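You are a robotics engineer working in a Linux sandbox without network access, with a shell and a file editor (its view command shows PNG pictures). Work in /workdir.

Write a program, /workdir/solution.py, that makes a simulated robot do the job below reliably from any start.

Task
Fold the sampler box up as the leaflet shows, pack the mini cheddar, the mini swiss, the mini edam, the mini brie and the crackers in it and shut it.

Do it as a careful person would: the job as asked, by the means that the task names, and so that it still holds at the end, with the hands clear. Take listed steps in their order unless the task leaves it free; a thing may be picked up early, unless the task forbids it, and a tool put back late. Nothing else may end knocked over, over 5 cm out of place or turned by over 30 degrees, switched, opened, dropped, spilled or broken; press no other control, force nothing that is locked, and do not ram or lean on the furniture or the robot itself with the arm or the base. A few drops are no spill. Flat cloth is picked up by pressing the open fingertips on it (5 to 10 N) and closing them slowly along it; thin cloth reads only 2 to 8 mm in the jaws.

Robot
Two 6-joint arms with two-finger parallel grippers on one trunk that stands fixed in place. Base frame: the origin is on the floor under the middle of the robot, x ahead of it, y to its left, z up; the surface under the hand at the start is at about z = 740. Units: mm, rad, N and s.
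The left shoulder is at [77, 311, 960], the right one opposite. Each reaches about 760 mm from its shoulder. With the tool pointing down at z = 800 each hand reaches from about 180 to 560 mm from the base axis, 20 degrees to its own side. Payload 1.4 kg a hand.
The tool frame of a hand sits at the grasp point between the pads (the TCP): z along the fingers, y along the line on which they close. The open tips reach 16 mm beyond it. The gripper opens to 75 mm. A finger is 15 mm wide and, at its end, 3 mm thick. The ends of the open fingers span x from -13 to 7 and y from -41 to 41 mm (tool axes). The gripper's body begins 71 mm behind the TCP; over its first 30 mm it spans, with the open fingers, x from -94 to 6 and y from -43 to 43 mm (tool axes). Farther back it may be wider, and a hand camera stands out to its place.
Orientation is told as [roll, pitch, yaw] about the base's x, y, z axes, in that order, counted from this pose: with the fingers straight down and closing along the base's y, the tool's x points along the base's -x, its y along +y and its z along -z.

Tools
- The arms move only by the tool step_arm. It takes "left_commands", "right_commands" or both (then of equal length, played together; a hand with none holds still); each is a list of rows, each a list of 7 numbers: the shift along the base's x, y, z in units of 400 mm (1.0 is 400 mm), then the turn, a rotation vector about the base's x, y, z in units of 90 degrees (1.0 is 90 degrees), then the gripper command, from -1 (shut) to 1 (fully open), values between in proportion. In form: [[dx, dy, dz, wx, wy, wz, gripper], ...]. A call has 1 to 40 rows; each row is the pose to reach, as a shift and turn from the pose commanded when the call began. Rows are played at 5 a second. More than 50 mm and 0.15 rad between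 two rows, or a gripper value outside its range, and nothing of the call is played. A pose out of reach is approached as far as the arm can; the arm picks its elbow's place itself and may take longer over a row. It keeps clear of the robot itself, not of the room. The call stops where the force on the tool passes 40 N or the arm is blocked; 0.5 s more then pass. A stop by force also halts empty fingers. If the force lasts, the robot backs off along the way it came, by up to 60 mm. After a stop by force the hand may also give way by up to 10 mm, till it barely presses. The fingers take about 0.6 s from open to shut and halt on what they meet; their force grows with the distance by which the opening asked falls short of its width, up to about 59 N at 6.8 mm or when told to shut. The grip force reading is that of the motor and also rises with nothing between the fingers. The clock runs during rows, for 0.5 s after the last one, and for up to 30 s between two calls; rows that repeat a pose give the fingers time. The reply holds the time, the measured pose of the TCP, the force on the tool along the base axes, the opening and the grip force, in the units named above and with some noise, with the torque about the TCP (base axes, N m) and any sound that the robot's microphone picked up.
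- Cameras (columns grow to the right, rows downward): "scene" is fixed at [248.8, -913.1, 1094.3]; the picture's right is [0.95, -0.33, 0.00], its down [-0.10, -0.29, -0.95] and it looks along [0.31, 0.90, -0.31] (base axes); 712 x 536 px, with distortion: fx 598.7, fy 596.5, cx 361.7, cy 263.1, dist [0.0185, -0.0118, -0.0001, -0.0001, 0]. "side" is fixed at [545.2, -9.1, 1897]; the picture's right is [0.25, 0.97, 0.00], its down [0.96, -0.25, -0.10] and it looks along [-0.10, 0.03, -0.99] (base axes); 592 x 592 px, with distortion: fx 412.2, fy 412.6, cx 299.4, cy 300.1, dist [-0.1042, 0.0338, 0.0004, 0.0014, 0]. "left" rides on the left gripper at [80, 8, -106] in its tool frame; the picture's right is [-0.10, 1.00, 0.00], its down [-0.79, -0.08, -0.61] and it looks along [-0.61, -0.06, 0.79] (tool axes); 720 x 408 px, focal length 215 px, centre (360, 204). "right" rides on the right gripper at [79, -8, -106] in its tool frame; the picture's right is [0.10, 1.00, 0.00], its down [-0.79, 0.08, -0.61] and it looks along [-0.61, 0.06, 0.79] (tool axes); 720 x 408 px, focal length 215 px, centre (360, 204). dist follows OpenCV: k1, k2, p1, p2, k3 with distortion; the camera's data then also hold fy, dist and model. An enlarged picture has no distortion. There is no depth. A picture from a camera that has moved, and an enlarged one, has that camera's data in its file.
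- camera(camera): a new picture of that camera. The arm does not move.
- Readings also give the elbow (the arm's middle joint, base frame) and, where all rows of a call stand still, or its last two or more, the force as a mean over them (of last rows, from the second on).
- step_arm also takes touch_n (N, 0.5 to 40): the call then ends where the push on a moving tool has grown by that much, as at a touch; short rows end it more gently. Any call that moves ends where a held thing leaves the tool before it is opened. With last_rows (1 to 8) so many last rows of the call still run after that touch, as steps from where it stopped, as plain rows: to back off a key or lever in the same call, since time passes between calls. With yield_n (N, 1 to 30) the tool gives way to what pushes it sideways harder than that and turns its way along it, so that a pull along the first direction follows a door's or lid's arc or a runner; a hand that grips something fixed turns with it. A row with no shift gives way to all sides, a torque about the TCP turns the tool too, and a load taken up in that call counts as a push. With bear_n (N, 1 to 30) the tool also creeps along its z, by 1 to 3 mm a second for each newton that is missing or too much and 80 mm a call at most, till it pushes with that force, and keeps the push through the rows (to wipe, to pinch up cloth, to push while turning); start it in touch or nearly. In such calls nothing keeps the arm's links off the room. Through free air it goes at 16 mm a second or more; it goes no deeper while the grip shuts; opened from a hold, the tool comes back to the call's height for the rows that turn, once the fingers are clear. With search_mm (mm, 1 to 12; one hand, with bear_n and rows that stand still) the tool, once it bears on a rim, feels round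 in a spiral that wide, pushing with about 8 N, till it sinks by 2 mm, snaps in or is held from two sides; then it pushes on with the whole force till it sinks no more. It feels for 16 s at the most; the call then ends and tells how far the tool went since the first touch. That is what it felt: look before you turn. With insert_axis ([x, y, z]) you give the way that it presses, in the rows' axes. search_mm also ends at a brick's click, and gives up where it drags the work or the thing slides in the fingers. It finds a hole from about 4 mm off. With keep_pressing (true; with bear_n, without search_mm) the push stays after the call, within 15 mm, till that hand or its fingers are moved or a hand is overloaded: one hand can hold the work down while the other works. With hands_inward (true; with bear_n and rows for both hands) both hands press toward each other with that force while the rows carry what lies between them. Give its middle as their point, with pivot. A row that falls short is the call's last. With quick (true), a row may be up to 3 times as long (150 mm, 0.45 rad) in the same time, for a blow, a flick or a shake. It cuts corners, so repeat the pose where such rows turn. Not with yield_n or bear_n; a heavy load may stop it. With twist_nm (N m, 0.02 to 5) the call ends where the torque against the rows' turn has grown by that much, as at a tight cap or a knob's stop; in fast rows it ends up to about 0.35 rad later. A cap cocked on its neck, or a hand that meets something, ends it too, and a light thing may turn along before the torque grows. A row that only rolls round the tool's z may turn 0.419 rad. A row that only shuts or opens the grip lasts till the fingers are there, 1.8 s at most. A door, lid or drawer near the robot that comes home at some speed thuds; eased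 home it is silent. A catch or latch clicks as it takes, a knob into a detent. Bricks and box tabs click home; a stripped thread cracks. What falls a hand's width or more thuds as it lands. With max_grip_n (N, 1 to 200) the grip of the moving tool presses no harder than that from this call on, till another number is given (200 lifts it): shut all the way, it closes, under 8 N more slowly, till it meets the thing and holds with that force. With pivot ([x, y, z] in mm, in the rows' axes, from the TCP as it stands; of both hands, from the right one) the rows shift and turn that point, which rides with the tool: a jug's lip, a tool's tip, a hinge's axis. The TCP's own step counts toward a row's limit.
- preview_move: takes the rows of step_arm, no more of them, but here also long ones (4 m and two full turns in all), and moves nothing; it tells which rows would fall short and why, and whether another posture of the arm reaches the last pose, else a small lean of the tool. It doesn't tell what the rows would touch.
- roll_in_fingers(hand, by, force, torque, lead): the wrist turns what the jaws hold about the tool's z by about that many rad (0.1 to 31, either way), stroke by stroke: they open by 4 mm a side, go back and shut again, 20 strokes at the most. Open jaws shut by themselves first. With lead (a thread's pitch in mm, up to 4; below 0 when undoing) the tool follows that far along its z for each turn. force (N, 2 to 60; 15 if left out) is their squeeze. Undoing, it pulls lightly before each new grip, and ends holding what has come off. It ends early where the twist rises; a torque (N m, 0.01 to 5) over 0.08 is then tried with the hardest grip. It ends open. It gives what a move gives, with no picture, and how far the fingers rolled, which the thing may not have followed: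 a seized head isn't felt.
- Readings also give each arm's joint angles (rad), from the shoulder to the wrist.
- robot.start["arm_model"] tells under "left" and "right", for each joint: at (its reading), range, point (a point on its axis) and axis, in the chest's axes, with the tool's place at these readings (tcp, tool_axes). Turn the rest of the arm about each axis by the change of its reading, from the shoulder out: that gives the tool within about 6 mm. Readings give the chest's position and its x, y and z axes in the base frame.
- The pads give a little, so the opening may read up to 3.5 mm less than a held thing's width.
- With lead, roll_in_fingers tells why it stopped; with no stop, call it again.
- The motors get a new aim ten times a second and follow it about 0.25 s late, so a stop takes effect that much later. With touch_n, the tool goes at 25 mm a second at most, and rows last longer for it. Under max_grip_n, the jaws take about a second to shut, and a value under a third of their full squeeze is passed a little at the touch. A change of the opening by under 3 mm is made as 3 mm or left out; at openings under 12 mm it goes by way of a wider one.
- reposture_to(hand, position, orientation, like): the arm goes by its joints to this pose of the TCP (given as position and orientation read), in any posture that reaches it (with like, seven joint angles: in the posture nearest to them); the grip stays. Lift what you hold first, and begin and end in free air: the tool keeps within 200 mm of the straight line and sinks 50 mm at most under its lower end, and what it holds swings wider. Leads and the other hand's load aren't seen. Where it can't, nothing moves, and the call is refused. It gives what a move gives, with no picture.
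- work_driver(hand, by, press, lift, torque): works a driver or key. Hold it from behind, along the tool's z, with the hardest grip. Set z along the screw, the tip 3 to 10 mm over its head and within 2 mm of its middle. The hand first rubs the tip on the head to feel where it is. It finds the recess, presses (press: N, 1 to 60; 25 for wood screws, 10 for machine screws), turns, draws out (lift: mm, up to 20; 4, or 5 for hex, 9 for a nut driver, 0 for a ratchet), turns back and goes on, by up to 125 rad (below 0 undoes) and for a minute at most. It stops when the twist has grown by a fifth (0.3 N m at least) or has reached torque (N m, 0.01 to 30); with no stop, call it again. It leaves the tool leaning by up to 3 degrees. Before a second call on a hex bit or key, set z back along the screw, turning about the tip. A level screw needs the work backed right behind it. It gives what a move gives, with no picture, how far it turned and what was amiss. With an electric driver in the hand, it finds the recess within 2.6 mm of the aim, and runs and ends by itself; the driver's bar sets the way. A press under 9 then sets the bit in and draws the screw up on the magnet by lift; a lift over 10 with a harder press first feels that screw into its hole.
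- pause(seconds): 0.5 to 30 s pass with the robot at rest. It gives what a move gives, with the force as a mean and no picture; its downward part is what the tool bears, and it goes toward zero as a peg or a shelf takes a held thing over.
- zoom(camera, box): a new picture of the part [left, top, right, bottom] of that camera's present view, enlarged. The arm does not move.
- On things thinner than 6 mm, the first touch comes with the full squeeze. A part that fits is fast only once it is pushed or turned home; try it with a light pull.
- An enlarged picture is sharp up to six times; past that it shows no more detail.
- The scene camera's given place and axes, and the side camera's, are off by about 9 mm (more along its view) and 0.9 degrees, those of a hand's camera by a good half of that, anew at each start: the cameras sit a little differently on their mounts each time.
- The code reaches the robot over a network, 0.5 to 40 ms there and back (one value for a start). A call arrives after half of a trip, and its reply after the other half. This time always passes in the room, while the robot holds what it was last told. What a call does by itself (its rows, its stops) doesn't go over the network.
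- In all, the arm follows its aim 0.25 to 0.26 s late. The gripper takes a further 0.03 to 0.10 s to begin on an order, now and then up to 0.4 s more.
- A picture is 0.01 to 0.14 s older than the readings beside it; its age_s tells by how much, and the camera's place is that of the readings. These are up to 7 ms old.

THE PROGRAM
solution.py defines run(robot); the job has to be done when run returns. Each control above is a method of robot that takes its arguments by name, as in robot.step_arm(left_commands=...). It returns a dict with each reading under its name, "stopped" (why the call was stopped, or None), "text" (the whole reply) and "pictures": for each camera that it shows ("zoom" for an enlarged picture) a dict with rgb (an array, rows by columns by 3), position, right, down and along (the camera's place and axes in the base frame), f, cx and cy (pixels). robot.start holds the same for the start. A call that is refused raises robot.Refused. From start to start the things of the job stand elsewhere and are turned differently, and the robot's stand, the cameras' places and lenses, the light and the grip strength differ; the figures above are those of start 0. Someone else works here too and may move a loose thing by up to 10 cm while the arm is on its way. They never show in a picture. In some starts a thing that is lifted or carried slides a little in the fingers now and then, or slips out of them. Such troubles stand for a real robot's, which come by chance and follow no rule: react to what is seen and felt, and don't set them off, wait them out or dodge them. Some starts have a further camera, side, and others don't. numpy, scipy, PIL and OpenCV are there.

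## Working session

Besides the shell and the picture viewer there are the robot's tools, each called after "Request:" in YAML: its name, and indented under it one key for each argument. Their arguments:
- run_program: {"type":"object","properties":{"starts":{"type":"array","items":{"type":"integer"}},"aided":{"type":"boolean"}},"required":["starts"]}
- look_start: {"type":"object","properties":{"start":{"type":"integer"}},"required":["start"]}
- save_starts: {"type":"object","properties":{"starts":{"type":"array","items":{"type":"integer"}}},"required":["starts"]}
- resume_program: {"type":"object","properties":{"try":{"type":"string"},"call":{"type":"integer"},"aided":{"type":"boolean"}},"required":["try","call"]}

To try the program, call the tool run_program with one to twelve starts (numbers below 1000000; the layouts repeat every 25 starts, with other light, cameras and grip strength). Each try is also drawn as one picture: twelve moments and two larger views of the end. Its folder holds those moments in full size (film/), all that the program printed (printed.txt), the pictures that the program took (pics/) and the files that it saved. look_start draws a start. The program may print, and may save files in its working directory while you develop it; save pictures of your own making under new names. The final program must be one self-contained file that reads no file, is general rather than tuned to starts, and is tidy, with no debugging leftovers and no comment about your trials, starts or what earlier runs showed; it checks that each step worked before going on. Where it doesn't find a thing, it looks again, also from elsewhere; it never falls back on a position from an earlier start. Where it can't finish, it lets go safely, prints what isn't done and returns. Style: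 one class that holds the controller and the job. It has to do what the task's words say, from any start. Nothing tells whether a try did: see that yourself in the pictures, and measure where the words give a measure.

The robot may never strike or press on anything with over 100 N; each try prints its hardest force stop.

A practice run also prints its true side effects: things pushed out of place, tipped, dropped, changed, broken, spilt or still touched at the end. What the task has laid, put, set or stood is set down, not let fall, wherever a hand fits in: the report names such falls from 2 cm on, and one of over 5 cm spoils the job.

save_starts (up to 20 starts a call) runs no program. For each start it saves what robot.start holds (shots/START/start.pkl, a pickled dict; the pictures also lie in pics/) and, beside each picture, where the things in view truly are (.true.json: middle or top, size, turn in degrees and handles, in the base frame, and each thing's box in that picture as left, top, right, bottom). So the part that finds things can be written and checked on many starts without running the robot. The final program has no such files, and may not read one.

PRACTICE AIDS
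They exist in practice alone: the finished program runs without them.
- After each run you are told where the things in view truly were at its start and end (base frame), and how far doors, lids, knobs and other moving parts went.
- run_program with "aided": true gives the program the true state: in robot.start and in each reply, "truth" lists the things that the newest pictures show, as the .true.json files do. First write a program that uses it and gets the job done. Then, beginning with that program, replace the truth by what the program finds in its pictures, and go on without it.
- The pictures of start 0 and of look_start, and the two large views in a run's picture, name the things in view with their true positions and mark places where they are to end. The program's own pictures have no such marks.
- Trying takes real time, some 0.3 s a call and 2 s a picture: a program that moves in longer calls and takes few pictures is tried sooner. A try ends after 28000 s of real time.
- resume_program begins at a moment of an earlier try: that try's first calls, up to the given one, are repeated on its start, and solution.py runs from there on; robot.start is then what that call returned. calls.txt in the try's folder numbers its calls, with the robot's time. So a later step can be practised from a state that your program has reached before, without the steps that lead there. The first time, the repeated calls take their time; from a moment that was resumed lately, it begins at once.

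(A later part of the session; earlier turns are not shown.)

Request:
run_program:
  starts: [644,645,647,648,649,642,625,628]
  aided: true

```text
start 644: the program ran to its end; ended at 193 s after 186 calls; force stops 0; side effects: sampler is still touched; picture: runs/132_start644/film.png
truly, at the start (base frame, mm): sampler box middle [506.0, 1.0, 741.0], turned 157.0 degrees; mini cheddar middle [639.0, 392.0, 751.0], turned 159.0 degrees; sampler box inside top [506.0, 0.0, 743.0], turned 157.0 degrees; mini swiss middle [330.0, -472.0, 751.0], turned -166.0 degrees; mini edam middle [446.0, 339.0, 751.0], turned -97.0 degrees; mini brie middle [657.0, 257.0, 751.0], turned -32.0 degrees; crackers middle [480.0, -558.0, 751.0], turned -160.0 degrees; sampler box right front ear middle [443.0, 167.0, 741.0], turned to -0.0 degrees (shut 90.0, open 0.0); sampler box right side middle [393.0, 49.0, 741.0], turned to 0.0 degrees (shut 90.0, open 0.0); sampler box lid flap middle [362.0, -339.0, 741.0], turned to 0.0 degrees (shut 90.0, open 0.0); sampler box front wall middle [557.0, 119.0, 741.0], turned to -0.0 degrees (shut 90.0, open 0.0); sampler box wall top middle [568.0, 147.0, 741.0], turned to -0.0 degrees (shut 90.0, open 0.0); sampler box inner wall middle [580.0, 174.0, 741.0], turned to 0.0 degrees (shut 90.0, open 0.0); sampler box right back ear middle [343.0, -68.0, 741.0], turned to 0.0 degrees (shut 90.0, open 0.0); sampler box lid middle [408.0, -230.0, 741.0], turned to 0.0 degrees (shut 90.0, open 0.0); sampler box right lid wing middle [303.0, -189.0, 741.0], turned to 0.0 degrees (shut 90.0, open 0.0)
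truly, at the end (base frame, mm): sampler box middle [499.0, 3.0, 741.0], turned 157.0 degrees; mini cheddar middle [639.0, 392.0, 751.0], turned 159.0 degrees; sampler box inside top [498.0, 1.0, 743.0], turned 157.0 degrees; mini swiss middle [330.0, -472.0, 751.0], turned -166.0 degrees; mini edam middle [446.0, 339.0, 751.0], turned -97.0 degrees; mini brie middle [657.0, 257.0, 751.0], turned -32.0 degrees; crackers middle [480.0, -558.0, 751.0], turned -160.0 degrees; sampler box back wall middle [450.0, -116.0, 741.0], turned to 0.0 degrees (shut 90.0, open 0.0); sampler box left back ear middle [563.0, -162.0, 742.0], turned to 0.1 degrees (shut 90.0, open 0.0); sampler box left side middle [613.0, -45.0, 742.0], turned to 0.0 degrees (shut 90.0, open 0.0); sampler box right side middle [393.0, 47.0, 761.0], turned to 46.4 degrees (shut 90.0, open 0.0); sampler box right back ear middle [344.0, -71.0, 761.0], turned to 0.1 degrees (shut 90.0, open 0.0); sampler box right front ear middle [442.0, 164.0, 761.0], turned to 0.0 degrees (shut 90.0, open 0.0); sampler box front wall middle [548.0, 121.0, 742.0], turned to 0.1 degrees (shut 90.0, open 0.0); sampler box lid middle [402.0, -229.0, 742.0], turned to -0.0 degrees (shut 90.0, open 0.0); sampler box left lid wing middle [505.0, -276.0, 742.0], turned to 0.0 degrees (shut 90.0, open 0.0)
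truly, parts that move: sampler box right front ear turns from 90 (shut) to 0 (open) degrees: -0 at the start, -0 to -0 on the way, 0 at the end; sampler box right side turns from 90 (shut) to 0 (open) degrees: 0 at the start, 0 to 64.6 on the way, 46.4 at the end; sampler box lid flap turns from 90 (shut) to 0 (open) degrees: 0 at the start, 0 to 0 on the way, 0 at the end; sampler box front wall turns from 90 (shut) to 0 (open) degrees: -0 at the start, -0 to 0.1 on the way, 0.1 at the end; sampler box wall top turns from 90 (shut) to 0 (open) degrees: -0 at the start, -0 to -0 on the way, -0 at the end; sampler box inner wall turns from 90 (shut) to 0 (open) degrees: 0 at the start, 0 to 0 on the way, -0 at the end; sampler box right back ear turns from 90 (shut) to 0 (open) degrees: 0 at the start, 0 to 0.1 on the way, 0.1 at the end; sampler box lid turns from 90 (shut) to 0 (open) degrees: 0 at the start, -0.1 to 0 on the way, -0 at the end

start 645: the program ran to its end; ended at 2021 s after 2475 calls; force stops 0; side effects: none; picture: runs/132_start645/film.png
truly, at the start (base frame, mm): sampler box middle [465.0, 153.0, 741.0], turned 154.0 degrees; mini cheddar middle [480.0, 525.0, 751.0], turned 127.0 degrees; sampler box inside top [464.0, 151.0, 743.0], turned 154.0 degrees; mini swiss middle [405.0, -333.0, 751.0], turned 59.0 degrees; mini edam middle [717.0, 319.0, 751.0], turned 106.0 degrees; mini brie middle [581.0, 527.0, 751.0], turned 137.0 degrees; crackers middle [627.0, -333.0, 751.0], turned -1.0 degrees; sampler box right side middle [355.0, 208.0, 741.0], turned to 0.0 degrees (shut 90.0, open 0.0); sampler box right front ear middle [412.0, 322.0, 741.0], turned to -0.0 degrees (shut 90.0, open 0.0); sampler box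 right back ear middle [298.0, 93.0, 741.0], turned to 0.0 degrees (shut 90.0, open 0.0); sampler box front wall middle [522.0, 268.0, 741.0], turned to -0.0 degrees (shut 90.0, open 0.0); sampler box back wall middle [408.0, 38.0, 741.0], turned to -0.0 degrees (shut 90.0, open 0.0); sampler box wall top middle [536.0, 295.0, 741.0], turned to -0.0 degrees (shut 90.0, open 0.0); sampler box lid flap middle [301.0, -178.0, 741.0], turned to 0.0 degrees (shut 90.0, open 0.0); sampler box inner wall middle [549.0, 321.0, 741.0], turned to 0.0 degrees (shut 90.0, open 0.0); sampler box right lid wing middle [251.0, -25.0, 741.0], turned to 0.0 degrees (shut 90.0, open 0.0)
truly, at the end (base frame, mm): sampler box middle [409.0, 21.0, 741.0], turned -179.0 degrees; mini cheddar middle [422.0, 18.0, 754.0], turned 0.0 degrees; sampler box inside top [409.0, 19.0, 743.0], turned -179.0 degrees; mini swiss middle [447.0, 65.0, 754.0], turned 1.0 degrees; mini edam middle [365.0, 67.0, 754.0], turned 176.0 degrees; mini brie middle [450.0, -28.0, 754.0], turned 1.0 degrees; crackers middle [366.0, -32.0, 754.0], turned 2.0 degrees; sampler box wall top middle [407.0, 119.0, 795.0], turned to 81.1 degrees (shut 90.0, open 0.0); sampler box right front ear middle [339.0, 118.0, 768.0], turned to 89.6 degrees (shut 90.0, open 0.0); sampler box front wall middle [407.0, 123.0, 768.0], turned to 89.5 degrees (shut 90.0, open 0.0); sampler box inner wall middle [407.0, 115.0, 769.0], turned to 98.0 degrees (shut 90.0, open 0.0); sampler box lid flap middle [407.0, 111.0, 766.0], turned to 86.1 degrees (shut 90.0, open 0.0); sampler box right back ear middle [343.0, -79.0, 768.0], turned to 89.5 degrees (shut 90.0, open 0.0); sampler box left front ear middle [474.0, 120.0, 768.0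], turned to 89.6 degrees (shut 90.0, open 0.0); sampler box back wall middle [410.0, -82.0, 768.0], turned to 88.2 degrees (shut 90.0, open 0.0); sampler box right side middle [312.0, 19.0, 768.0], turned to 89.5 degrees (shut 90.0, open 0.0)
truly, parts that move: sampler box right side turns from 90 (shut) to 0 (open) degrees: 0 at the start, 0 to 160.2 on the way, 89.5 at the end; sampler box right front ear turns from 90 (shut) to 0 (open) degrees: -0 at the start, -75.4 to 172 on the way, 89.6 at the end; sampler box right back ear turns from 90 (shut) to 0 (open) degrees: 0 at the start, -75.4 to 172 on the way, 89.5 at the end; sampler box front wall turns from 90 (shut) to 0 (open) degrees: -0 at the start, -0.2 to 90.5 on the way, 89.5 at the end; sampler box back wall turns from 90 (shut) to 0 (open) degrees: -0 at the start, -0.1 to 90.5 on the way, 88.2 at the end; sampler box wall top turns from 90 (shut) to 0 (open) degrees: -0 at the start, -1.9 to 98 on the way, 81.1 at the end; sampler box lid flap turns from 90 (shut) to 0 (open) degrees: 0 at the start, 0 to 108.3 on the way, 86.1 at the end; sampler box inner wall turns from 90 (shut) to 0 (open) degrees: 0 at the start, -0.2 to 109.4 on the way, 98 at the end

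start 647: the program ran to its end; ended at 248 s after 261 calls; force stops 0; side effects: mini cheddar was let fall 3 cm into its place; picture: runs/132_start647/film.png
truly, at the start (base frame, mm): sampler box middle [417.0, -21.0, 741.0], turned 174.0 degrees; mini cheddar middle [511.0, 260.0, 751.0], turned 85.0 degrees; sampler box inside top [417.0, -23.0, 743.0], turned 174.0 degrees; mini swiss middle [404.0, -555.0, 751.0], turned -16.0 degrees; mini edam middle [383.0, 271.0, 751.0], turned -17.0 degrees; mini brie middle [673.0, 206.0, 751.0], turned -32.0 degrees; crackers middle [508.0, -542.0, 751.0], turned 56.0 degrees; sampler box right front ear middle [307.0, 118.0, 741.0], turned to -0.0 degrees (shut 90.0, open 0.0); sampler box lid flap middle [380.0, -389.0, 741.0], turned to 0.0 degrees (shut 90.0, open 0.0); sampler box right side middle [294.0, -9.0, 741.0], turned to 0.0 degrees (shut 90.0, open 0.0); sampler box front wall middle [430.0, 107.0, 741.0], turned to -0.0 degrees (shut 90.0, open 0.0); sampler box wall top middle [432.0, 136.0, 741.0], turned to -0.0 degrees (shut 90.0, open 0.0); sampler box right back ear middle [282.0, -136.0, 741.0], turned to 0.0 degrees (shut 90.0, open 0.0); sampler box inner wall middle [435.0, 166.0, 741.0], turned to 0.0 degrees (shut 90.0, open 0.0); sampler box right lid wing middle [279.0, -263.0, 741.0], turned to 0.0 degrees (shut 90.0, open 0.0); sampler box lid middle [392.0, -271.0, 741.0], turned to 0.0 degrees (shut 90.0, open 0.0)
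truly, at the end (base frame, mm): sampler box middle [413.0, -19.0, 742.0], turned 175.0 degrees; mini cheddar middle [495.0, 297.0, 751.0], turned 121.0 degrees; sampler box inside top [413.0, -21.0, 743.0], turned 175.0 degrees; mini swiss middle [404.0, -555.0, 751.0], turned -16.0 degrees; mini edam middle [411.0, 415.0, 751.0], turned 108.0 degrees; mini brie middle [673.0, 206.0, 751.0], turned -32.0 degrees; crackers middle [508.0, -542.0, 751.0], turned 56.0 degrees; sampler box inner wall middle [430.0, 167.0, 742.0], turned to -0.0 degrees (shut 90.0, open 0.0); sampler box wall top middle [427.0, 138.0, 742.0], turned to -0.0 degrees (shut 90.0, open 0.0); sampler box front wall middle [425.0, 108.0, 742.0], turned to 0.1 degrees (shut 90.0, open 0.0); sampler box left front ear middle [547.0, 97.0, 742.0], turned to 0.0 degrees (shut 90.0, open 0.0); sampler box right front ear middle [309.0, 112.0, 767.0], turned to -38.0 degrees (shut 90.0, open 0.0); sampler box lid flap middle [380.0, -388.0, 742.0], turned to 0.0 degrees (shut 90.0, open 0.0); sampler box right lid wing middle [278.0, -263.0, 742.0], turned to 0.0 degrees (shut 90.0, open 0.0); sampler box lid middle [391.0, -270.0, 742.0], turned to -0.1 degrees (shut 90.0, open 0.0); sampler box left side middle [536.0, -30.0, 742.0], turned to 0.0 degrees (shut 90.0, open 0.0)
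truly, parts that move: sampler box right front ear turns from 90 (shut) to 0 (open) degrees: -0 at the start, -76.3 to -0 on the way, -38 at the end; sampler box lid flap turns from 90 (shut) to 0 (open) degrees: 0 at the start, 0 to 0 on the way, 0 at the end; sampler box right side turns from 90 (shut) to 0 (open) degrees: 0 at the start, 0 to 160.5 on the way, 87.4 at the end; sampler box front wall turns from 90 (shut) to 0 (open) degrees: -0 at the start, -0 to 0.2 on the way, 0.1 at the end; sampler box wall top turns from 90 (shut) to 0 (open) degrees: -0 at the start, -0 to -0 on the way, -0 at the end; sampler box right back ear turns from 90 (shut) to 0 (open) degrees: 0 at the start, -76.3 to 0 on the way, -37.9 at the end; sampler box inner wall turns from 90 (shut) to 0 (open) degrees: 0 at the start, 0 to 0 on the way, -0 at the end; sampler box right lid wing turns from 90 (shut) to 0 (open) degrees: 0 at the start, 0 to 0 on the way, 0 at the end

start 648: the program ran to its end; ended at 217 s after 205 calls; force stops 0; side effects: sampler is still touched; sampler right side is still touched; picture: runs/132_start648/film.png
truly, at the start (base frame, mm): sampler box middle [467.0, 56.0, 741.0], turned 160.0 degrees; mini cheddar middle [377.0, 421.0, 751.0], turned 145.0 degrees; sampler box inside top [466.0, 55.0, 743.0], turned 160.0 degrees; mini swiss middle [407.0, -398.0, 751.0], turned -67.0 degrees; mini edam middle [377.0, 296.0, 751.0], turned 5.0 degrees; mini brie middle [666.0, 57.0, 751.0], turned 72.0 degrees; crackers middle [641.0, -381.0, 751.0], turned 109.0 degrees; sampler box right lid wing middle [275.0, -146.0, 741.0], turned to 0.0 degrees (shut 90.0, open 0.0); sampler box right front ear middle [394.0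, 218.0, 741.0], turned to -0.0 degrees (shut 90.0, open 0.0); sampler box right side middle [351.0, 98.0, 741.0], turned to 0.0 degrees (shut 90.0, open 0.0); sampler box lid middle [383.0, -180.0, 741.0], turned to 0.0 degrees (shut 90.0, open 0.0); sampler box right back ear middle [308.0, -23.0, 741.0], turned to 0.0 degrees (shut 90.0, open 0.0); sampler box back wall middle [424.0, -65.0, 741.0], turned to -0.0 degrees (shut 90.0, open 0.0); sampler box front wall middle [510.0, 177.0, 741.0], turned to -0.0 degrees (shut 90.0, open 0.0); sampler box lid flap middle [343.0, -292.0, 741.0], turned to 0.0 degrees (shut 90.0, open 0.0); sampler box wall top middle [520.0, 205.0, 741.0], turned to -0.0 degrees (shut 90.0, open 0.0)
truly, at the end (base frame, mm): sampler box middle [463.0, 58.0, 741.0], turned 161.0 degrees; mini cheddar middle [377.0, 421.0, 751.0], turned 145.0 degrees; sampler box inside top [462.0, 57.0, 743.0], turned 161.0 degrees; mini swiss middle [407.0, -398.0, 751.0], turned -67.0 degrees; mini edam middle [377.0, 296.0, 751.0], turned 5.0 degrees; mini brie middle [666.0, 57.0, 751.0], turned 72.0 degrees; crackers middle [641.0, -381.0, 751.0], turned 109.0 degrees; sampler box right side middle [375.0, 89.0, 768.0], turned to 97.6 degrees (shut 90.0, open 0.0); sampler box back wall middle [420.0, -63.0, 741.0], turned to 0.0 degrees (shut 90.0, open 0.0); sampler box left back ear middle [537.0, -103.0, 742.0], turned to 0.0 degrees (shut 90.0, open 0.0); sampler box left side middle [579.0, 18.0, 742.0], turned to 0.4 degrees (shut 90.0, open 0.0); sampler box right back ear middle [333.0, -31.0, 768.0], turned to 0.0 degrees (shut 90.0, open 0.0); sampler box right front ear middle [417.0, 210.0, 768.0], turned to 0.0 degrees (shut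 90.0, open 0.0); sampler box front wall middle [505.0, 180.0, 742.0], turned to 0.1 degrees (shut 90.0, open 0.0); sampler box wall top middle [515.0, 208.0, 742.0], turned to -0.0 degrees (shut 90.0, open 0.0); sampler box lid middle [380.0, -179.0, 742.0], turned to -0.0 degrees (shut 90.0, open 0.0)
truly, parts that move: sampler box right lid wing turns from 90 (shut) to 0 (open) degrees: 0 at the start, 0 to 0 on the way, 0 at the end; sampler box right front ear turns from 90 (shut) to 0 (open) degrees: -0 at the start, -0 to -0 on the way, 0 at the end; sampler box right side turns from 90 (shut) to 0 (open) degrees: 0 at the start, 0 to 115.2 on the way, 97.6 at the end; sampler box lid turns from 90 (shut) to 0 (open) degrees: 0 at the start, -0.1 to 0 on the way, -0 at the end; sampler box right back ear turns from 90 (shut) to 0 (open) degrees: 0 at the start, 0 to 0 on the way, 0 at the end; sampler box back wall turns from 90 (shut) to 0 (open) degrees: -0 at the start, -0 to -0 on the way, 0 at the end; sampler box front wall turns from 90 (shut) to 0 (open) degrees: -0 at the start, -0 to 0.1 on the way, 0.1 at the end; sampler box lid flap turns from 90 (shut) to 0 (open) degrees: 0 at the start, 0 to 0 on the way, 0 at the end

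start 649: the program ran to its end; ended at 1937 s after 2368 calls; force stops 0; side effects: none; picture: runs/132_start649/film.png
truly, at the start (base frame, mm): sampler box middle [364.0, -15.0, 741.0], turned -162.0 degrees; mini cheddar middle [598.0, 275.0, 751.0], turned 114.0 degrees; sampler box inside top [365.0, -16.0, 743.0], turned -162.0 degrees; mini swiss middle [339.0, -575.0, 751.0], turned -67.0 degrees; mini edam middle [360.0, 285.0, 751.0], turned 144.0 degrees; mini brie middle [564.0, 154.0, 751.0], turned 97.0 degrees; crackers middle [543.0, -467.0, 751.0], turned -159.0 degrees; sampler box lid flap middle [478.0, -366.0, 741.0], turned to 0.0 degrees (shut 90.0, open 0.0); sampler box right lid wing middle [335.0, -292.0, 741.0], turned to 0.0 degrees (shut 90.0, open 0.0); sampler box inner wall middle [307.0, 164.0, 741.0], turned to 0.0 degrees (shut 90.0, open 0.0); sampler box lid middle [442.0, -254.0, 741.0], turned to 0.0 degrees (shut 90.0, open 0.0); sampler box wall top middle [316.0, 136.0, 741.0], turned to -0.0 degrees (shut 90.0, open 0.0); sampler box right back ear middle [286.0, -174.0, 741.0], turned to 0.0 degrees (shut 90.0, open 0.0); sampler box front wall middle [325.0, 108.0, 741.0], turned to -0.0 degrees (shut 90.0, open 0.0); sampler box left front ear middle [442.0, 145.0, 741.0], turned to -0.0 degrees (shut 90.0, open 0.0)
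truly, at the end (base frame, mm): sampler box middle [393.0, 52.0, 741.0], turned -173.0 degrees; mini cheddar middle [404.0, 51.0, 754.0], turned -174.0 degrees; sampler box inside top [393.0, 51.0, 743.0], turned -173.0 degrees; mini swiss middle [438.0, 6.0, 754.0], turned 5.0 degrees; mini edam middle [346.0, 91.0, 754.0], turned -175.0 degrees; mini brie middle [428.0, 101.0, 754.0], turned 4.0 degrees; crackers middle [357.0, -4.0, 754.0], turned -173.0 degrees; sampler box wall top middle [381.0, 150.0, 795.0], turned to 80.2 degrees (shut 90.0, open 0.0); sampler box right front ear middle [314.0, 142.0, 768.0], turned to 89.6 degrees (shut 90.0, open 0.0); sampler box front wall middle [381.0, 153.0, 768.0], turned to 89.6 degrees (shut 90.0, open 0.0); sampler box inner wall middle [382.0, 146.0, 770.0], turned to 98.9 degrees (shut 90.0, open 0.0); sampler box lid flap middle [382.0, 142.0, 766.0], turned to 87.3 degrees (shut 90.0, open 0.0); sampler box left front ear middle [448.0, 158.0, 768.0], turned to 89.6 degrees (shut 90.0, open 0.0); sampler box right back ear middle [338.0, -54.0, 768.0], turned to 89.6 degrees (shut 90.0, open 0.0); sampler box right side middle [297.0, 41.0, 768.0], turned to 89.5 degrees (shut 90.0, open 0.0); sampler box right lid wing middle [304.0, 39.0, 770.0], turned to 95.3 degrees (shut 90.0, open 0.0)
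truly, parts that move: sampler box lid flap turns from 90 (shut) to 0 (open) degrees: 0 at the start, 0 to 110.6 on the way, 87.3 at the end; sampler box right lid wing turns from 90 (shut) to 0 (open) degrees: 0 at the start, 0 to 172 on the way, 95.3 at the end; sampler box inner wall turns from 90 (shut) to 0 (open) degrees: 0 at the start, 0 to 108.9 on the way, 98.9 at the end; sampler box lid turns from 90 (shut) to 0 (open) degrees: 0 at the start, -4.9 to 92.8 on the way, 92.8 at the end; sampler box wall top turns from 90 (shut) to 0 (open) degrees: -0 at the start, -0 to 100.8 on the way, 80.2 at the end; sampler box right back ear turns from 90 (shut) to 0 (open) degrees: 0 at the start, -57.6 to 171.5 on the way, 89.6 at the end; sampler box front wall turns from 90 (shut) to 0 (open) degrees: -0 at the start, -0.1 to 90.7 on the way, 89.6 at the end; sampler box left front ear turns from 90 (shut) to 0 (open) degrees: -0 at the start, -61.7 to 168.1 on the way, 89.6 at the end

start 642: the program ran to its end; ended at 183 s after 183 calls; force stops 0; side effects: sampler is still touched; sampler left side is still touched; picture: runs/132_start642/film.png
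truly, at the start (base frame, mm): sampler box middle [493.0, -59.0, 741.0], turned 2.0 degrees; mini cheddar middle [388.0, 489.0, 751.0], turned -136.0 degrees; sampler box inside top [493.0, -57.0, 743.0], turned 2.0 degrees; mini swiss middle [461.0, -411.0, 751.0], turned 115.0 degrees; mini edam middle [410.0, 383.0, 751.0], turned 10.0 degrees; mini brie middle [534.0, 397.0, 751.0], turned 25.0 degrees; crackers middle [626.0, -411.0, 751.0], turned 2.0 degrees; sampler box left lid wing middle [372.0, 192.0, 741.0], turned to 0.0 degrees (shut 90.0, open 0.0); sampler box left back ear middle [366.0, 65.0, 741.0], turned to 0.0 degrees (shut 90.0, open 0.0); sampler box lid middle [485.0, 192.0, 741.0], turned to 0.0 degrees (shut 90.0, open 0.0); sampler box back wall middle [489.0, 69.0, 741.0], turned to -0.0 degrees (shut 90.0, open 0.0); sampler box left side middle [370.0, -63.0, 741.0], turned to 0.0 degrees (shut 90.0, open 0.0); sampler box lid flap middle [482.0, 311.0, 741.0], turned to 0.0 degrees (shut 90.0, open 0.0); sampler box left front ear middle [374.0, -190.0, 741.0], turned to -0.0 degrees (shut 90.0, open 0.0); sampler box inner wall middle [499.0, -246.0, 741.0], turned to 0.0 degrees (shut 90.0, open 0.0); sampler box right lid wing middle [598.0, 199.0, 741.0], turned to 0.0 degrees (shut 90.0, open 0.0)
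truly, at the end (base frame, mm): sampler box middle [490.0, -60.0, 741.0], turned 2.0 degrees; mini cheddar middle [388.0, 489.0, 751.0], turned -136.0 degrees; sampler box inside top [490.0, -58.0, 743.0], turned 2.0 degrees; mini swiss middle [461.0, -411.0, 751.0], turned 115.0 degrees; mini edam middle [410.0, 383.0, 751.0], turned 10.0 degrees; mini brie middle [534.0, 397.0, 751.0], turned 25.0 degrees; crackers middle [626.0, -411.0, 751.0], turned 2.0 degrees; sampler box left side middle [410.0, -62.0, 762.0], turned to 129.5 degrees (shut 90.0, open 0.0); sampler box right side middle [613.0, -56.0, 742.0], turned to 0.0 degrees (shut 90.0, open 0.0); sampler box left front ear middle [414.0, -189.0, 762.0], turned to 0.0 degrees (shut 90.0, open 0.0); sampler box back wall middle [486.0, 69.0, 742.0], turned to 0.0 degrees (shut 90.0, open 0.0); sampler box front wall middle [493.0, -188.0, 742.0], turned to 0.0 degrees (shut 90.0, open 0.0); sampler box right back ear middle [609.0, 71.0, 742.0], turned to 0.0 degrees (shut 90.0, open 0.0); sampler box wall top middle [494.0, -218.0, 742.0], turned to -0.0 degrees (shut 90.0, open 0.0); sampler box inner wall middle [495.0, -247.0, 742.0], turned to -0.0 degrees (shut 90.0, open 0.0); sampler box left back ear middle [407.0, 66.0, 762.0], turned to 0.0 degrees (shut 90.0, open 0.0)
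truly, parts that move: sampler box left lid wing turns from 90 (shut) to 0 (open) degrees: 0 at the start, 0 to 0 on the way, 0 at the end; sampler box left back ear turns from 90 (shut) to 0 (open) degrees: 0 at the start, 0 to 0 on the way, 0 at the end; sampler box lid turns from 90 (shut) to 0 (open) degrees: 0 at the start, 0 to 0 on the way, -0 at the end; sampler box back wall turns from 90 (shut) to 0 (open) degrees: -0 at the start, -0 to -0 on the way, 0 at the end; sampler box left side turns from 90 (shut) to 0 (open) degrees: 0 at the start, 0 to 130.8 on the way, 129.5 at the end; sampler box lid flap turns from 90 (shut) to 0 (open) degrees: 0 at the start, 0 to 0 on the way, 0 at the end; sampler box left front ear turns from 90 (shut) to 0 (open) degrees: -0 at the start, -0 to -0 on the way, 0 at the end; sampler box inner wall turns from 90 (shut) to 0 (open) degrees: 0 at the start, 0 to 0 on the way, -0 at the end

start 625: the program ran to its end; ended at 99 s after 101 calls; force stops 1, the hardest at 40 N; side effects: sampler is still touched; picture: runs/132_start625/film.png
truly, at the start (base frame, mm): sampler box middle [439.0, -1.0, 741.0], turned 148.0 degrees; mini cheddar middle [345.0, 285.0, 751.0], turned -123.0 degrees; sampler box inside top [438.0, -2.0, 743.0], turned 148.0 degrees; mini swiss middle [327.0, -412.0, 751.0], turned -27.0 degrees; mini edam middle [714.0, 122.0, 751.0], turned -161.0 degrees; mini brie middle [581.0, 319.0, 751.0], turned -156.0 degrees; crackers middle [579.0, -403.0, 751.0], turned -84.0 degrees; sampler box lid middle [308.0, -215.0, 741.0], turned to 0.0 degrees (shut 90.0, open 0.0); sampler box right front ear middle [401.0, 172.0, 741.0], turned to -0.0 degrees (shut 90.0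, open 0.0); sampler box back wall middle [372.0, -110.0, 741.0], turned to -0.0 degrees (shut 90.0, open 0.0); sampler box right side middle [334.0, 64.0, 741.0], turned to 0.0 degrees (shut 90.0, open 0.0); sampler box left lid wing middle [402.0, -277.0, 741.0], turned to 0.0 degrees (shut 90.0, open 0.0); sampler box right lid wing middle [209.0, -159.0, 741.0], turned to 0.0 degrees (shut 90.0, open 0.0); sampler box left back ear middle [477.0, -174.0, 741.0], turned to 0.0 degrees (shut 90.0, open 0.0); sampler box lid flap middle [246.0, -316.0, 741.0], turned to 0.0 degrees (shut 90.0, open 0.0); sampler box front wall middle [507.0, 108.0, 741.0], turned to -0.0 degrees (shut 90.0, open 0.0)
truly, at the end (base frame, mm): sampler box middle [435.0, 2.0, 741.0], turned 149.0 degrees; mini cheddar middle [345.0, 285.0, 751.0], turned -123.0 degrees; sampler box inside top [434.0, 1.0, 743.0], turned 149.0 degrees; mini swiss middle [327.0, -412.0, 751.0], turned -27.0 degrees; mini edam middle [714.0, 122.0, 751.0], turned -161.0 degrees; mini brie middle [581.0, 319.0, 751.0], turned -156.0 degrees; crackers middle [579.0, -403.0, 751.0], turned -84.0 degrees; sampler box right side middle [330.0, 66.0, 745.0], turned to 6.7 degrees (shut 90.0, open 0.0); sampler box right back ear middle [264.0, -43.0, 745.0], turned to 0.0 degrees (shut 90.0, open 0.0); sampler box right front ear middle [397.0, 175.0, 745.0], turned to 0.0 degrees (shut 90.0, open 0.0); sampler box back wall middle [369.0, -107.0, 742.0], turned to 0.0 degrees (shut 90.0, open 0.0); sampler box front wall middle [502.0, 112.0, 742.0], turned to 0.0 degrees (shut 90.0, open 0.0); sampler box wall top middle [517.0, 138.0, 742.0], turned to 0.0 degrees (shut 90.0, open 0.0); sampler box inner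 wall middle [533.0, 163.0, 742.0], turned to -0.0 degrees (shut 90.0, open 0.0); sampler box left side middle [541.0, -61.0, 742.0], turned to 0.0 degrees (shut 90.0, open 0.0); sampler box right lid wing middle [206.0, -157.0, 742.0], turned to 0.0 degrees (shut 90.0, open 0.0)
truly, parts that move: sampler box lid turns from 90 (shut) to 0 (open) degrees: 0 at the start, 0 to 0 on the way, 0 at the end; sampler box right front ear turns from 90 (shut) to 0 (open) degrees: -0 at the start, -0 to -0 on the way, 0 at the end; sampler box back wall turns from 90 (shut) to 0 (open) degrees: -0 at the start, -0 to -0 on the way, 0 at the end; sampler box right side turns from 90 (shut) to 0 (open) degrees: 0 at the start, 0 to 22.5 on the way, 6.7 at the end; sampler box left lid wing turns from 90 (shut) to 0 (open) degrees: 0 at the start, 0 to 0 on the way, 0 at the end; sampler box right lid wing turns from 90 (shut) to 0 (open) degrees: 0 at the start, 0 to 0 on the way, 0 at the end; sampler box left back ear turns from 90 (shut) to 0 (open) degrees: 0 at the start, 0 to 0 on the way, 0 at the end; sampler box lid flap turns from 90 (shut) to 0 (open) degrees: 0 at the start, 0 to 0 on the way, 0 at the end

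start 628: the program ran to its end; ended at 244 s after 259 calls; force stops 0; side effects: mini cheddar was let fall 3 cm into its place; picture: runs/132_start628/film.png
truly, at the start (base frame, mm): sampler box middle [441.0, -61.0, 741.0], turned -166.0 degrees; mini cheddar middle [425.0, 234.0, 751.0], turned -41.0 degrees; sampler box inside top [442.0, -63.0, 743.0], turned -166.0 degrees; mini swiss middle [297.0, -288.0, 751.0], turned -74.0 degrees; mini edam middle [635.0, 233.0, 751.0], turned -65.0 degrees; mini brie middle [505.0, 339.0, 751.0], turned -116.0 degrees; crackers middle [575.0, -518.0, 751.0], turned -179.0 degrees; sampler box right side middle [322.0, -92.0, 741.0], turned to 0.0 degrees (shut 90.0, open 0.0); sampler box right back ear middle [354.0, -215.0, 741.0], turned to 0.0 degrees (shut 90.0, open 0.0); sampler box right front ear middle [290.0, 32.0, 741.0], turned to -0.0 degrees (shut 90.0, open 0.0); sampler box back wall middle [473.0, -186.0, 741.0], turned to -0.0 degrees (shut 90.0, open 0.0); sampler box right lid wing middle [395.0, -336.0, 741.0], turned to 0.0 degrees (shut 90.0, open 0.0); sampler box front wall middle [409.0, 63.0, 741.0], turned to -0.0 degrees (shut 90.0, open 0.0); sampler box wall top middle [402.0, 92.0, 741.0], turned to -0.0 degrees (shut 90.0, open 0.0); sampler box lid middle [503.0, -305.0, 741.0], turned to 0.0 degrees (shut 90.0, open 0.0); sampler box inner wall middle [395.0, 120.0, 741.0], turned to 0.0 degrees (shut 90.0, open 0.0)
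truly, at the end (base frame, mm): sampler box middle [438.0, -62.0, 742.0], turned -165.0 degrees; mini cheddar middle [428.0, 251.0, 751.0], turned -40.0 degrees; sampler box inside top [438.0, -64.0, 743.0], turned -165.0 degrees; mini swiss middle [314.0, -459.0, 751.0], turned 61.0 degrees; mini edam middle [635.0, 233.0, 751.0], turned -65.0 degrees; mini brie middle [505.0, 339.0, 751.0], turned -116.0 degrees; crackers middle [575.0, -518.0, 751.0], turned -179.0 degrees; sampler box inner wall middle [390.0, 119.0, 742.0], turned to -0.0 degrees (shut 90.0, open 0.0); sampler box wall top middle [398.0, 91.0, 742.0], turned to -0.0 degrees (shut 90.0, open 0.0); sampler box left front ear middle [524.0, 93.0, 742.0], turned to 0.0 degrees (shut 90.0, open 0.0); sampler box front wall middle [405.0, 62.0, 742.0], turned to 0.0 degrees (shut 90.0, open 0.0); sampler box right lid wing middle [394.0, -337.0, 742.0], turned to 0.0 degrees (shut 90.0, open 0.0); sampler box right back ear middle [357.0, -209.0, 767.0], turned to -37.8 degrees (shut 90.0, open 0.0); sampler box right front ear middle [295.0, 26.0, 767.0], turned to -37.8 degrees (shut 90.0, open 0.0); sampler box lid middle [502.0, -305.0, 741.0], turned to 0.0 degrees (shut 90.0, open 0.0); sampler box lid flap middle [533.0, -420.0, 741.0], turned to 0.0 degrees (shut 90.0, open 0.0)
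truly, parts that move: sampler box right side turns from 90 (shut) to 0 (open) degrees: 0 at the start, 0 to 160.4 on the way, 87.3 at the end; sampler box right back ear turns from 90 (shut) to 0 (open) degrees: 0 at the start, -76.1 to 0 on the way, -37.8 at the end; sampler box right front ear turns from 90 (shut) to 0 (open) degrees: -0 at the start, -76.2 to -0 on the way, -37.8 at the end; sampler box back wall turns from 90 (shut) to 0 (open) degrees: -0 at the start, -0 to -0 on the way, -0 at the end; sampler box right lid wing turns from 90 (shut) to 0 (open) degrees: 0 at the start, 0 to 0 on the way, 0 at the end; sampler box front wall turns from 90 (shut) to 0 (open) degrees: -0 at the start, -0 to -0 on the way, 0 at the end; sampler box wall top turns from 90 (shut) to 0 (open) degrees: -0 at the start, -0 to -0 on the way, -0 at the end; sampler box lid turns from 90 (shut) to 0 (open) degrees: 0 at the start, 0 to 0 on the way, 0 at the end
```

```bash
cd /workdir; for s in 644 647 648 642 625 628; do echo "== $s"; tail -n 22 runs/132_start$s/log.txt | cut -c1-260; cat runs/132_start$s/printed.txt | tail -5; done
```

```text
== 644
cameras ['scene', 'right', 'left']
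survey t=67 (508,-7,156) table 250.0 gains
   ->
     goods: 5 views
@65 t=88 lift the side+ 2.6 r2.9 alo=40,fli=1,pit=15
   -> s+=14 nip:39 nip:53
@112 t=124 lift the side+ 2.6 r2.6 alo=-40,fli=1,pit=30
   -> (500,-7,157) off [-5.5  1.   0.5] s+=25 nip:58 nip:47
@149 t=164 fold the side+ 2.6 l2.5 alo=0,fli=1,ske=0,lea=28,pit=0 | r1.5 spo=[-55__70],hea=192,pit=30
   SETBACK 183 held off its way fold/follow/follow [settle 6]
END                                                                                         ~~~~~~~~~^^^^^^^^^^^^^^^^^^^^^^^^^^^^^^^^^^^^^^^^^^^^^^^^^^^^^^^^^^^^^^^^^^^^^^^^^^^^^^^^^^^^^^^^^^^^^^^^^^^^^^^^^^^^^^^^^^^^^^^^^^^^^^
    return _nx.concatenate(arrs, 0, dtype=dtype, casting=casting)
           ~~~~~~~~~~~~~~~^^^^^^^^^^^^^^^^^^^^^^^^^^^^^^^^^^^^^^^
ValueError: all the input array dimensions except for the concatenation axis must match exactly, but along dimension 1, the array at index 0 has size 600 and the array at index 1 has size 1200

end t=192 calls=186 cpu=28 mb=246
== 647
cameras ['scene', 'right', 'left']
survey t=65 (413,-24,174) table 254.0 gains
   ->
@65 t=65 lift the side+ 1.9 l0.8 alo=-80,fli=-1,pit=0
   -> (409,-22,174) off [-5.5  2.   0.5] s+=16 nip:55 [100 STOP row 7 (left): blocked ] nip:49
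@108 t=112 fold the side+ 1.9 l1.3 alo=-40,fli=-1,ske=0,lea=15,pit=30 | r2.3 spo=[-55__35],hea=96,pit=0
   -> s+=87 fe+=-39 be+=-38
@184 t=167 move the edam 4.4 l5.8 pla=[382_267___0],gri=[__1___0_-14] | l5.8 pla=[412_414___2],gri=[__1___0_-14]
   -> 42.0/54.1/0.1 42.0/46.4/5.7
     goods: WRONG edam [ 6.   1.1 -3.9]
@223 t=210 move the cheddar 4.3 l4.4 pla=[510_256___1],gri=[-1__0__0] | l2.6 pla=[536_455__-1],gri=[-1__0__0]
   SETBACK 258 row 13 (left): held thing left tool bring_box/set_aside/relocate/carry/set_down/travel/play 36.0/47.5/0.1 36.0/39.8/5.7 [252 STOP row 13 (left): held thing left tool]
END                                                                                         ~~~~~~~~~^^^^^^^^^^^^^^^^^^^^^^^^^^^^^^^^^^^^^^^^^^^^^^^^^^^^^^^^^^^^^^^^^^^^^^^^^^^^^^^^^^^^^^^^^^^^^^^^^^^^^^^^^^^^^^^^^^^^^^^^^^^^^^
    return _nx.concatenate(arrs, 0, dtype=dtype, casting=casting)
           ~~~~~~~~~~~~~~~^^^^^^^^^^^^^^^^^^^^^^^^^^^^^^^^^^^^^^^
ValueError: all the input array dimensions except for the concatenation axis must match exactly, but along dimension 1, the array at index 0 has size 600 and the array at index 1 has size 1200

end t=248 calls=261 cpu=46 mb=253
== 648
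cameras ['scene', 'right', 'left']
survey t=66 (475,50,160) table 266.0 gains
   ->
     goods: 11 views brie lost WRONG swiss [  -3.1   -1.3 -155.8]
@65 t=126 lift the side+ 2.5 r2.2 alo=40,fli=1,pit=15
   -> (469,50,160) off [-6.   1.   0.1] s+=19 nip:60 nip:49
     goods: 5 views
@128 t=178 fold the side+ 2.5 l2.7 alo=0,fli=1,ske=0,lea=28,pit=0 | r1.4 spo=[-55__70],hea=192,pit=30
   SETBACK 202 held off its way fold/follow/follow [settle 6]
END                                                                                         ~~~~~~~~~^^^^^^^^^^^^^^^^^^^^^^^^^^^^^^^^^^^^^^^^^^^^^^^^^^^^^^^^^^^^^^^^^^^^^^^^^^^^^^^^^^^^^^^^^^^^^^^^^^^^^^^^^^^^^^^^^^^^^^^^^^^^^^
    return _nx.concatenate(arrs, 0, dtype=dtype, casting=casting)
           ~~~~~~~~~~~~~~~^^^^^^^^^^^^^^^^^^^^^^^^^^^^^^^^^^^^^^^
ValueError: all the input array dimensions except for the concatenation axis must match exactly, but along dimension 1, the array at index 0 has size 600 and the array at index 1 has size 1200

end t=217 calls=205 cpu=54 mb=287
== 642
cameras ['scene', 'right', 'left']
survey t=64 (494,-55,2) table 254.0 gains
   ->
     goods: 9 views
@65 t=109 lift the side- 1.9 r1.3 alo=-40,fli=-1,pit=-15
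   -> (490,-56,2) off [-4.3 -1.2 -0.1] s-=18 nip:55 nip:49
@120 t=143 fold the side- 1.9 r2.1 alo=-40,fli=1,ske=0,lea=28,pit=30 | l1.1 spo=[55_35],hea=24,pit=30
   SETBACK 180 held off its way fold/follow/follow [settle 3]
END                                                                                         ~~~~~~~~~^^^^^^^^^^^^^^^^^^^^^^^^^^^^^^^^^^^^^^^^^^^^^^^^^^^^^^^^^^^^^^^^^^^^^^^^^^^^^^^^^^^^^^^^^^^^^^^^^^^^^^^^^^^^^^^^^^^^^^^^^^^^^^
    return _nx.concatenate(arrs, 0, dtype=dtype, casting=casting)
           ~~~~~~~~~~~~~~~^^^^^^^^^^^^^^^^^^^^^^^^^^^^^^^^^^^^^^^
ValueError: all the input array dimensions except for the concatenation axis must match exactly, but along dimension 1, the array at index 0 has size 600 and the array at index 1 has size 1200

end t=183 calls=183 cpu=38 mb=268
== 625
cameras ['scene', 'right', 'left']
survey t=65 (456,6,149) table 274.0 gains
   ->
@65 t=67 lift the side+ 2.9 r1.8 alo=0,fli=1,pit=15
   SETBACK 98 row 7 (right): 40 N  lift/follow/follow/play [88 STOP row 5 (right): blocked ] nip:58 [98 STOP row 7 (right): 40 N ]
END                                                                                         ~~~~~~~~~^^^^^^^^^^^^^^^^^^^^^^^^^^^^^^^^^^^^^^^^^^^^^^^^^^^^^^^^^^^^^^^^^^^^^^^^^^^^^^^^^^^^^^^^^^^^^^^^^^^^^^^^^^^^^^^^^^^^^^^^^^^^^^
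    return _nx.concatenate(arrs, 0, dtype=dtype, casting=casting)
           ~~~~~~~~~~~~~~~^^^^^^^^^^^^^^^^^^^^^^^^^^^^^^^^^^^^^^^
ValueError: all the input array dimensions except for the concatenation axis must match exactly, but along dimension 1, the array at index 0 has size 600 and the array at index 1 has size 1200

end t=99 calls=101 cpu=13 mb=247
== 628
cameras ['scene', 'right', 'left']
survey t=68 (438,-64,194) table 254.0 gains
   ->
@65 t=70 lift the side+ 2.4 r1.4 alo=40,fli=-1,pit=0
   -> s+=18 [settle 5] nip:53 nip:49
     goods: WRONG cheddar [3.7 5.  0.8]
@110 t=114 fold the side+ 2.4 r1.0 alo=0,fli=-1,ske=0,lea=28,pit=0 | l1.6 spo=[-55_-70],hea=336,pit=30
   -> s+=86 fe+=-37 be+=-38 [settle 8]
     goods: WRONG cheddar [3.7 5.  0.8]
@180 t=167 move the swiss 4.4 r3.0 pla=[_294_-287___-1],gri=[__1___0_-14] | r3.9 pla=[_314_-459____1],gri=[__1___0_-14]
   -> [fix r [-1  4  0]] 42.0/54.5/0.1 42.0/45.8/20.9
     goods: WRONG cheddar [3.7 5.  0.8]
@223 t=212 move the cheddar 4.4 l5.4 pla=[425_236__-1],gri=[1_0_0] | l4.9 pla=[412_414__-1],gri=[1_0_0]
   SETBACK 256 row 8 (left): held thing left tool bring_box/set_aside/relocate/carry/set_down/travel/play [fix l [1 4 0]] 36.0/49.3/0.0 36.0/40.0/6.4 [250 STOP row 8 (left): held thing left tool]
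END                                                                                         ~~~~~~~~~^^^^^^^^^^^^^^^^^^^^^^^^^^^^^^^^^^^^^^^^^^^^^^^^^^^^^^^^^^^^^^^^^^^^^^^^^^^^^^^^^^^^^^^^^^^^^^^^^^^^^^^^^^^^^^^^^^^^^^^^^^^^^^
    return _nx.concatenate(arrs, 0, dtype=dtype, casting=casting)
           ~~~~~~~~~~~~~~~^^^^^^^^^^^^^^^^^^^^^^^^^^^^^^^^^^^^^^^
ValueError: all the input array dimensions except for the concatenation axis must match exactly, but along dimension 1, the array at index 0 has size 600 and the array at index 1 has size 1200

end t=244 calls=259 cpu=42 mb=254
```

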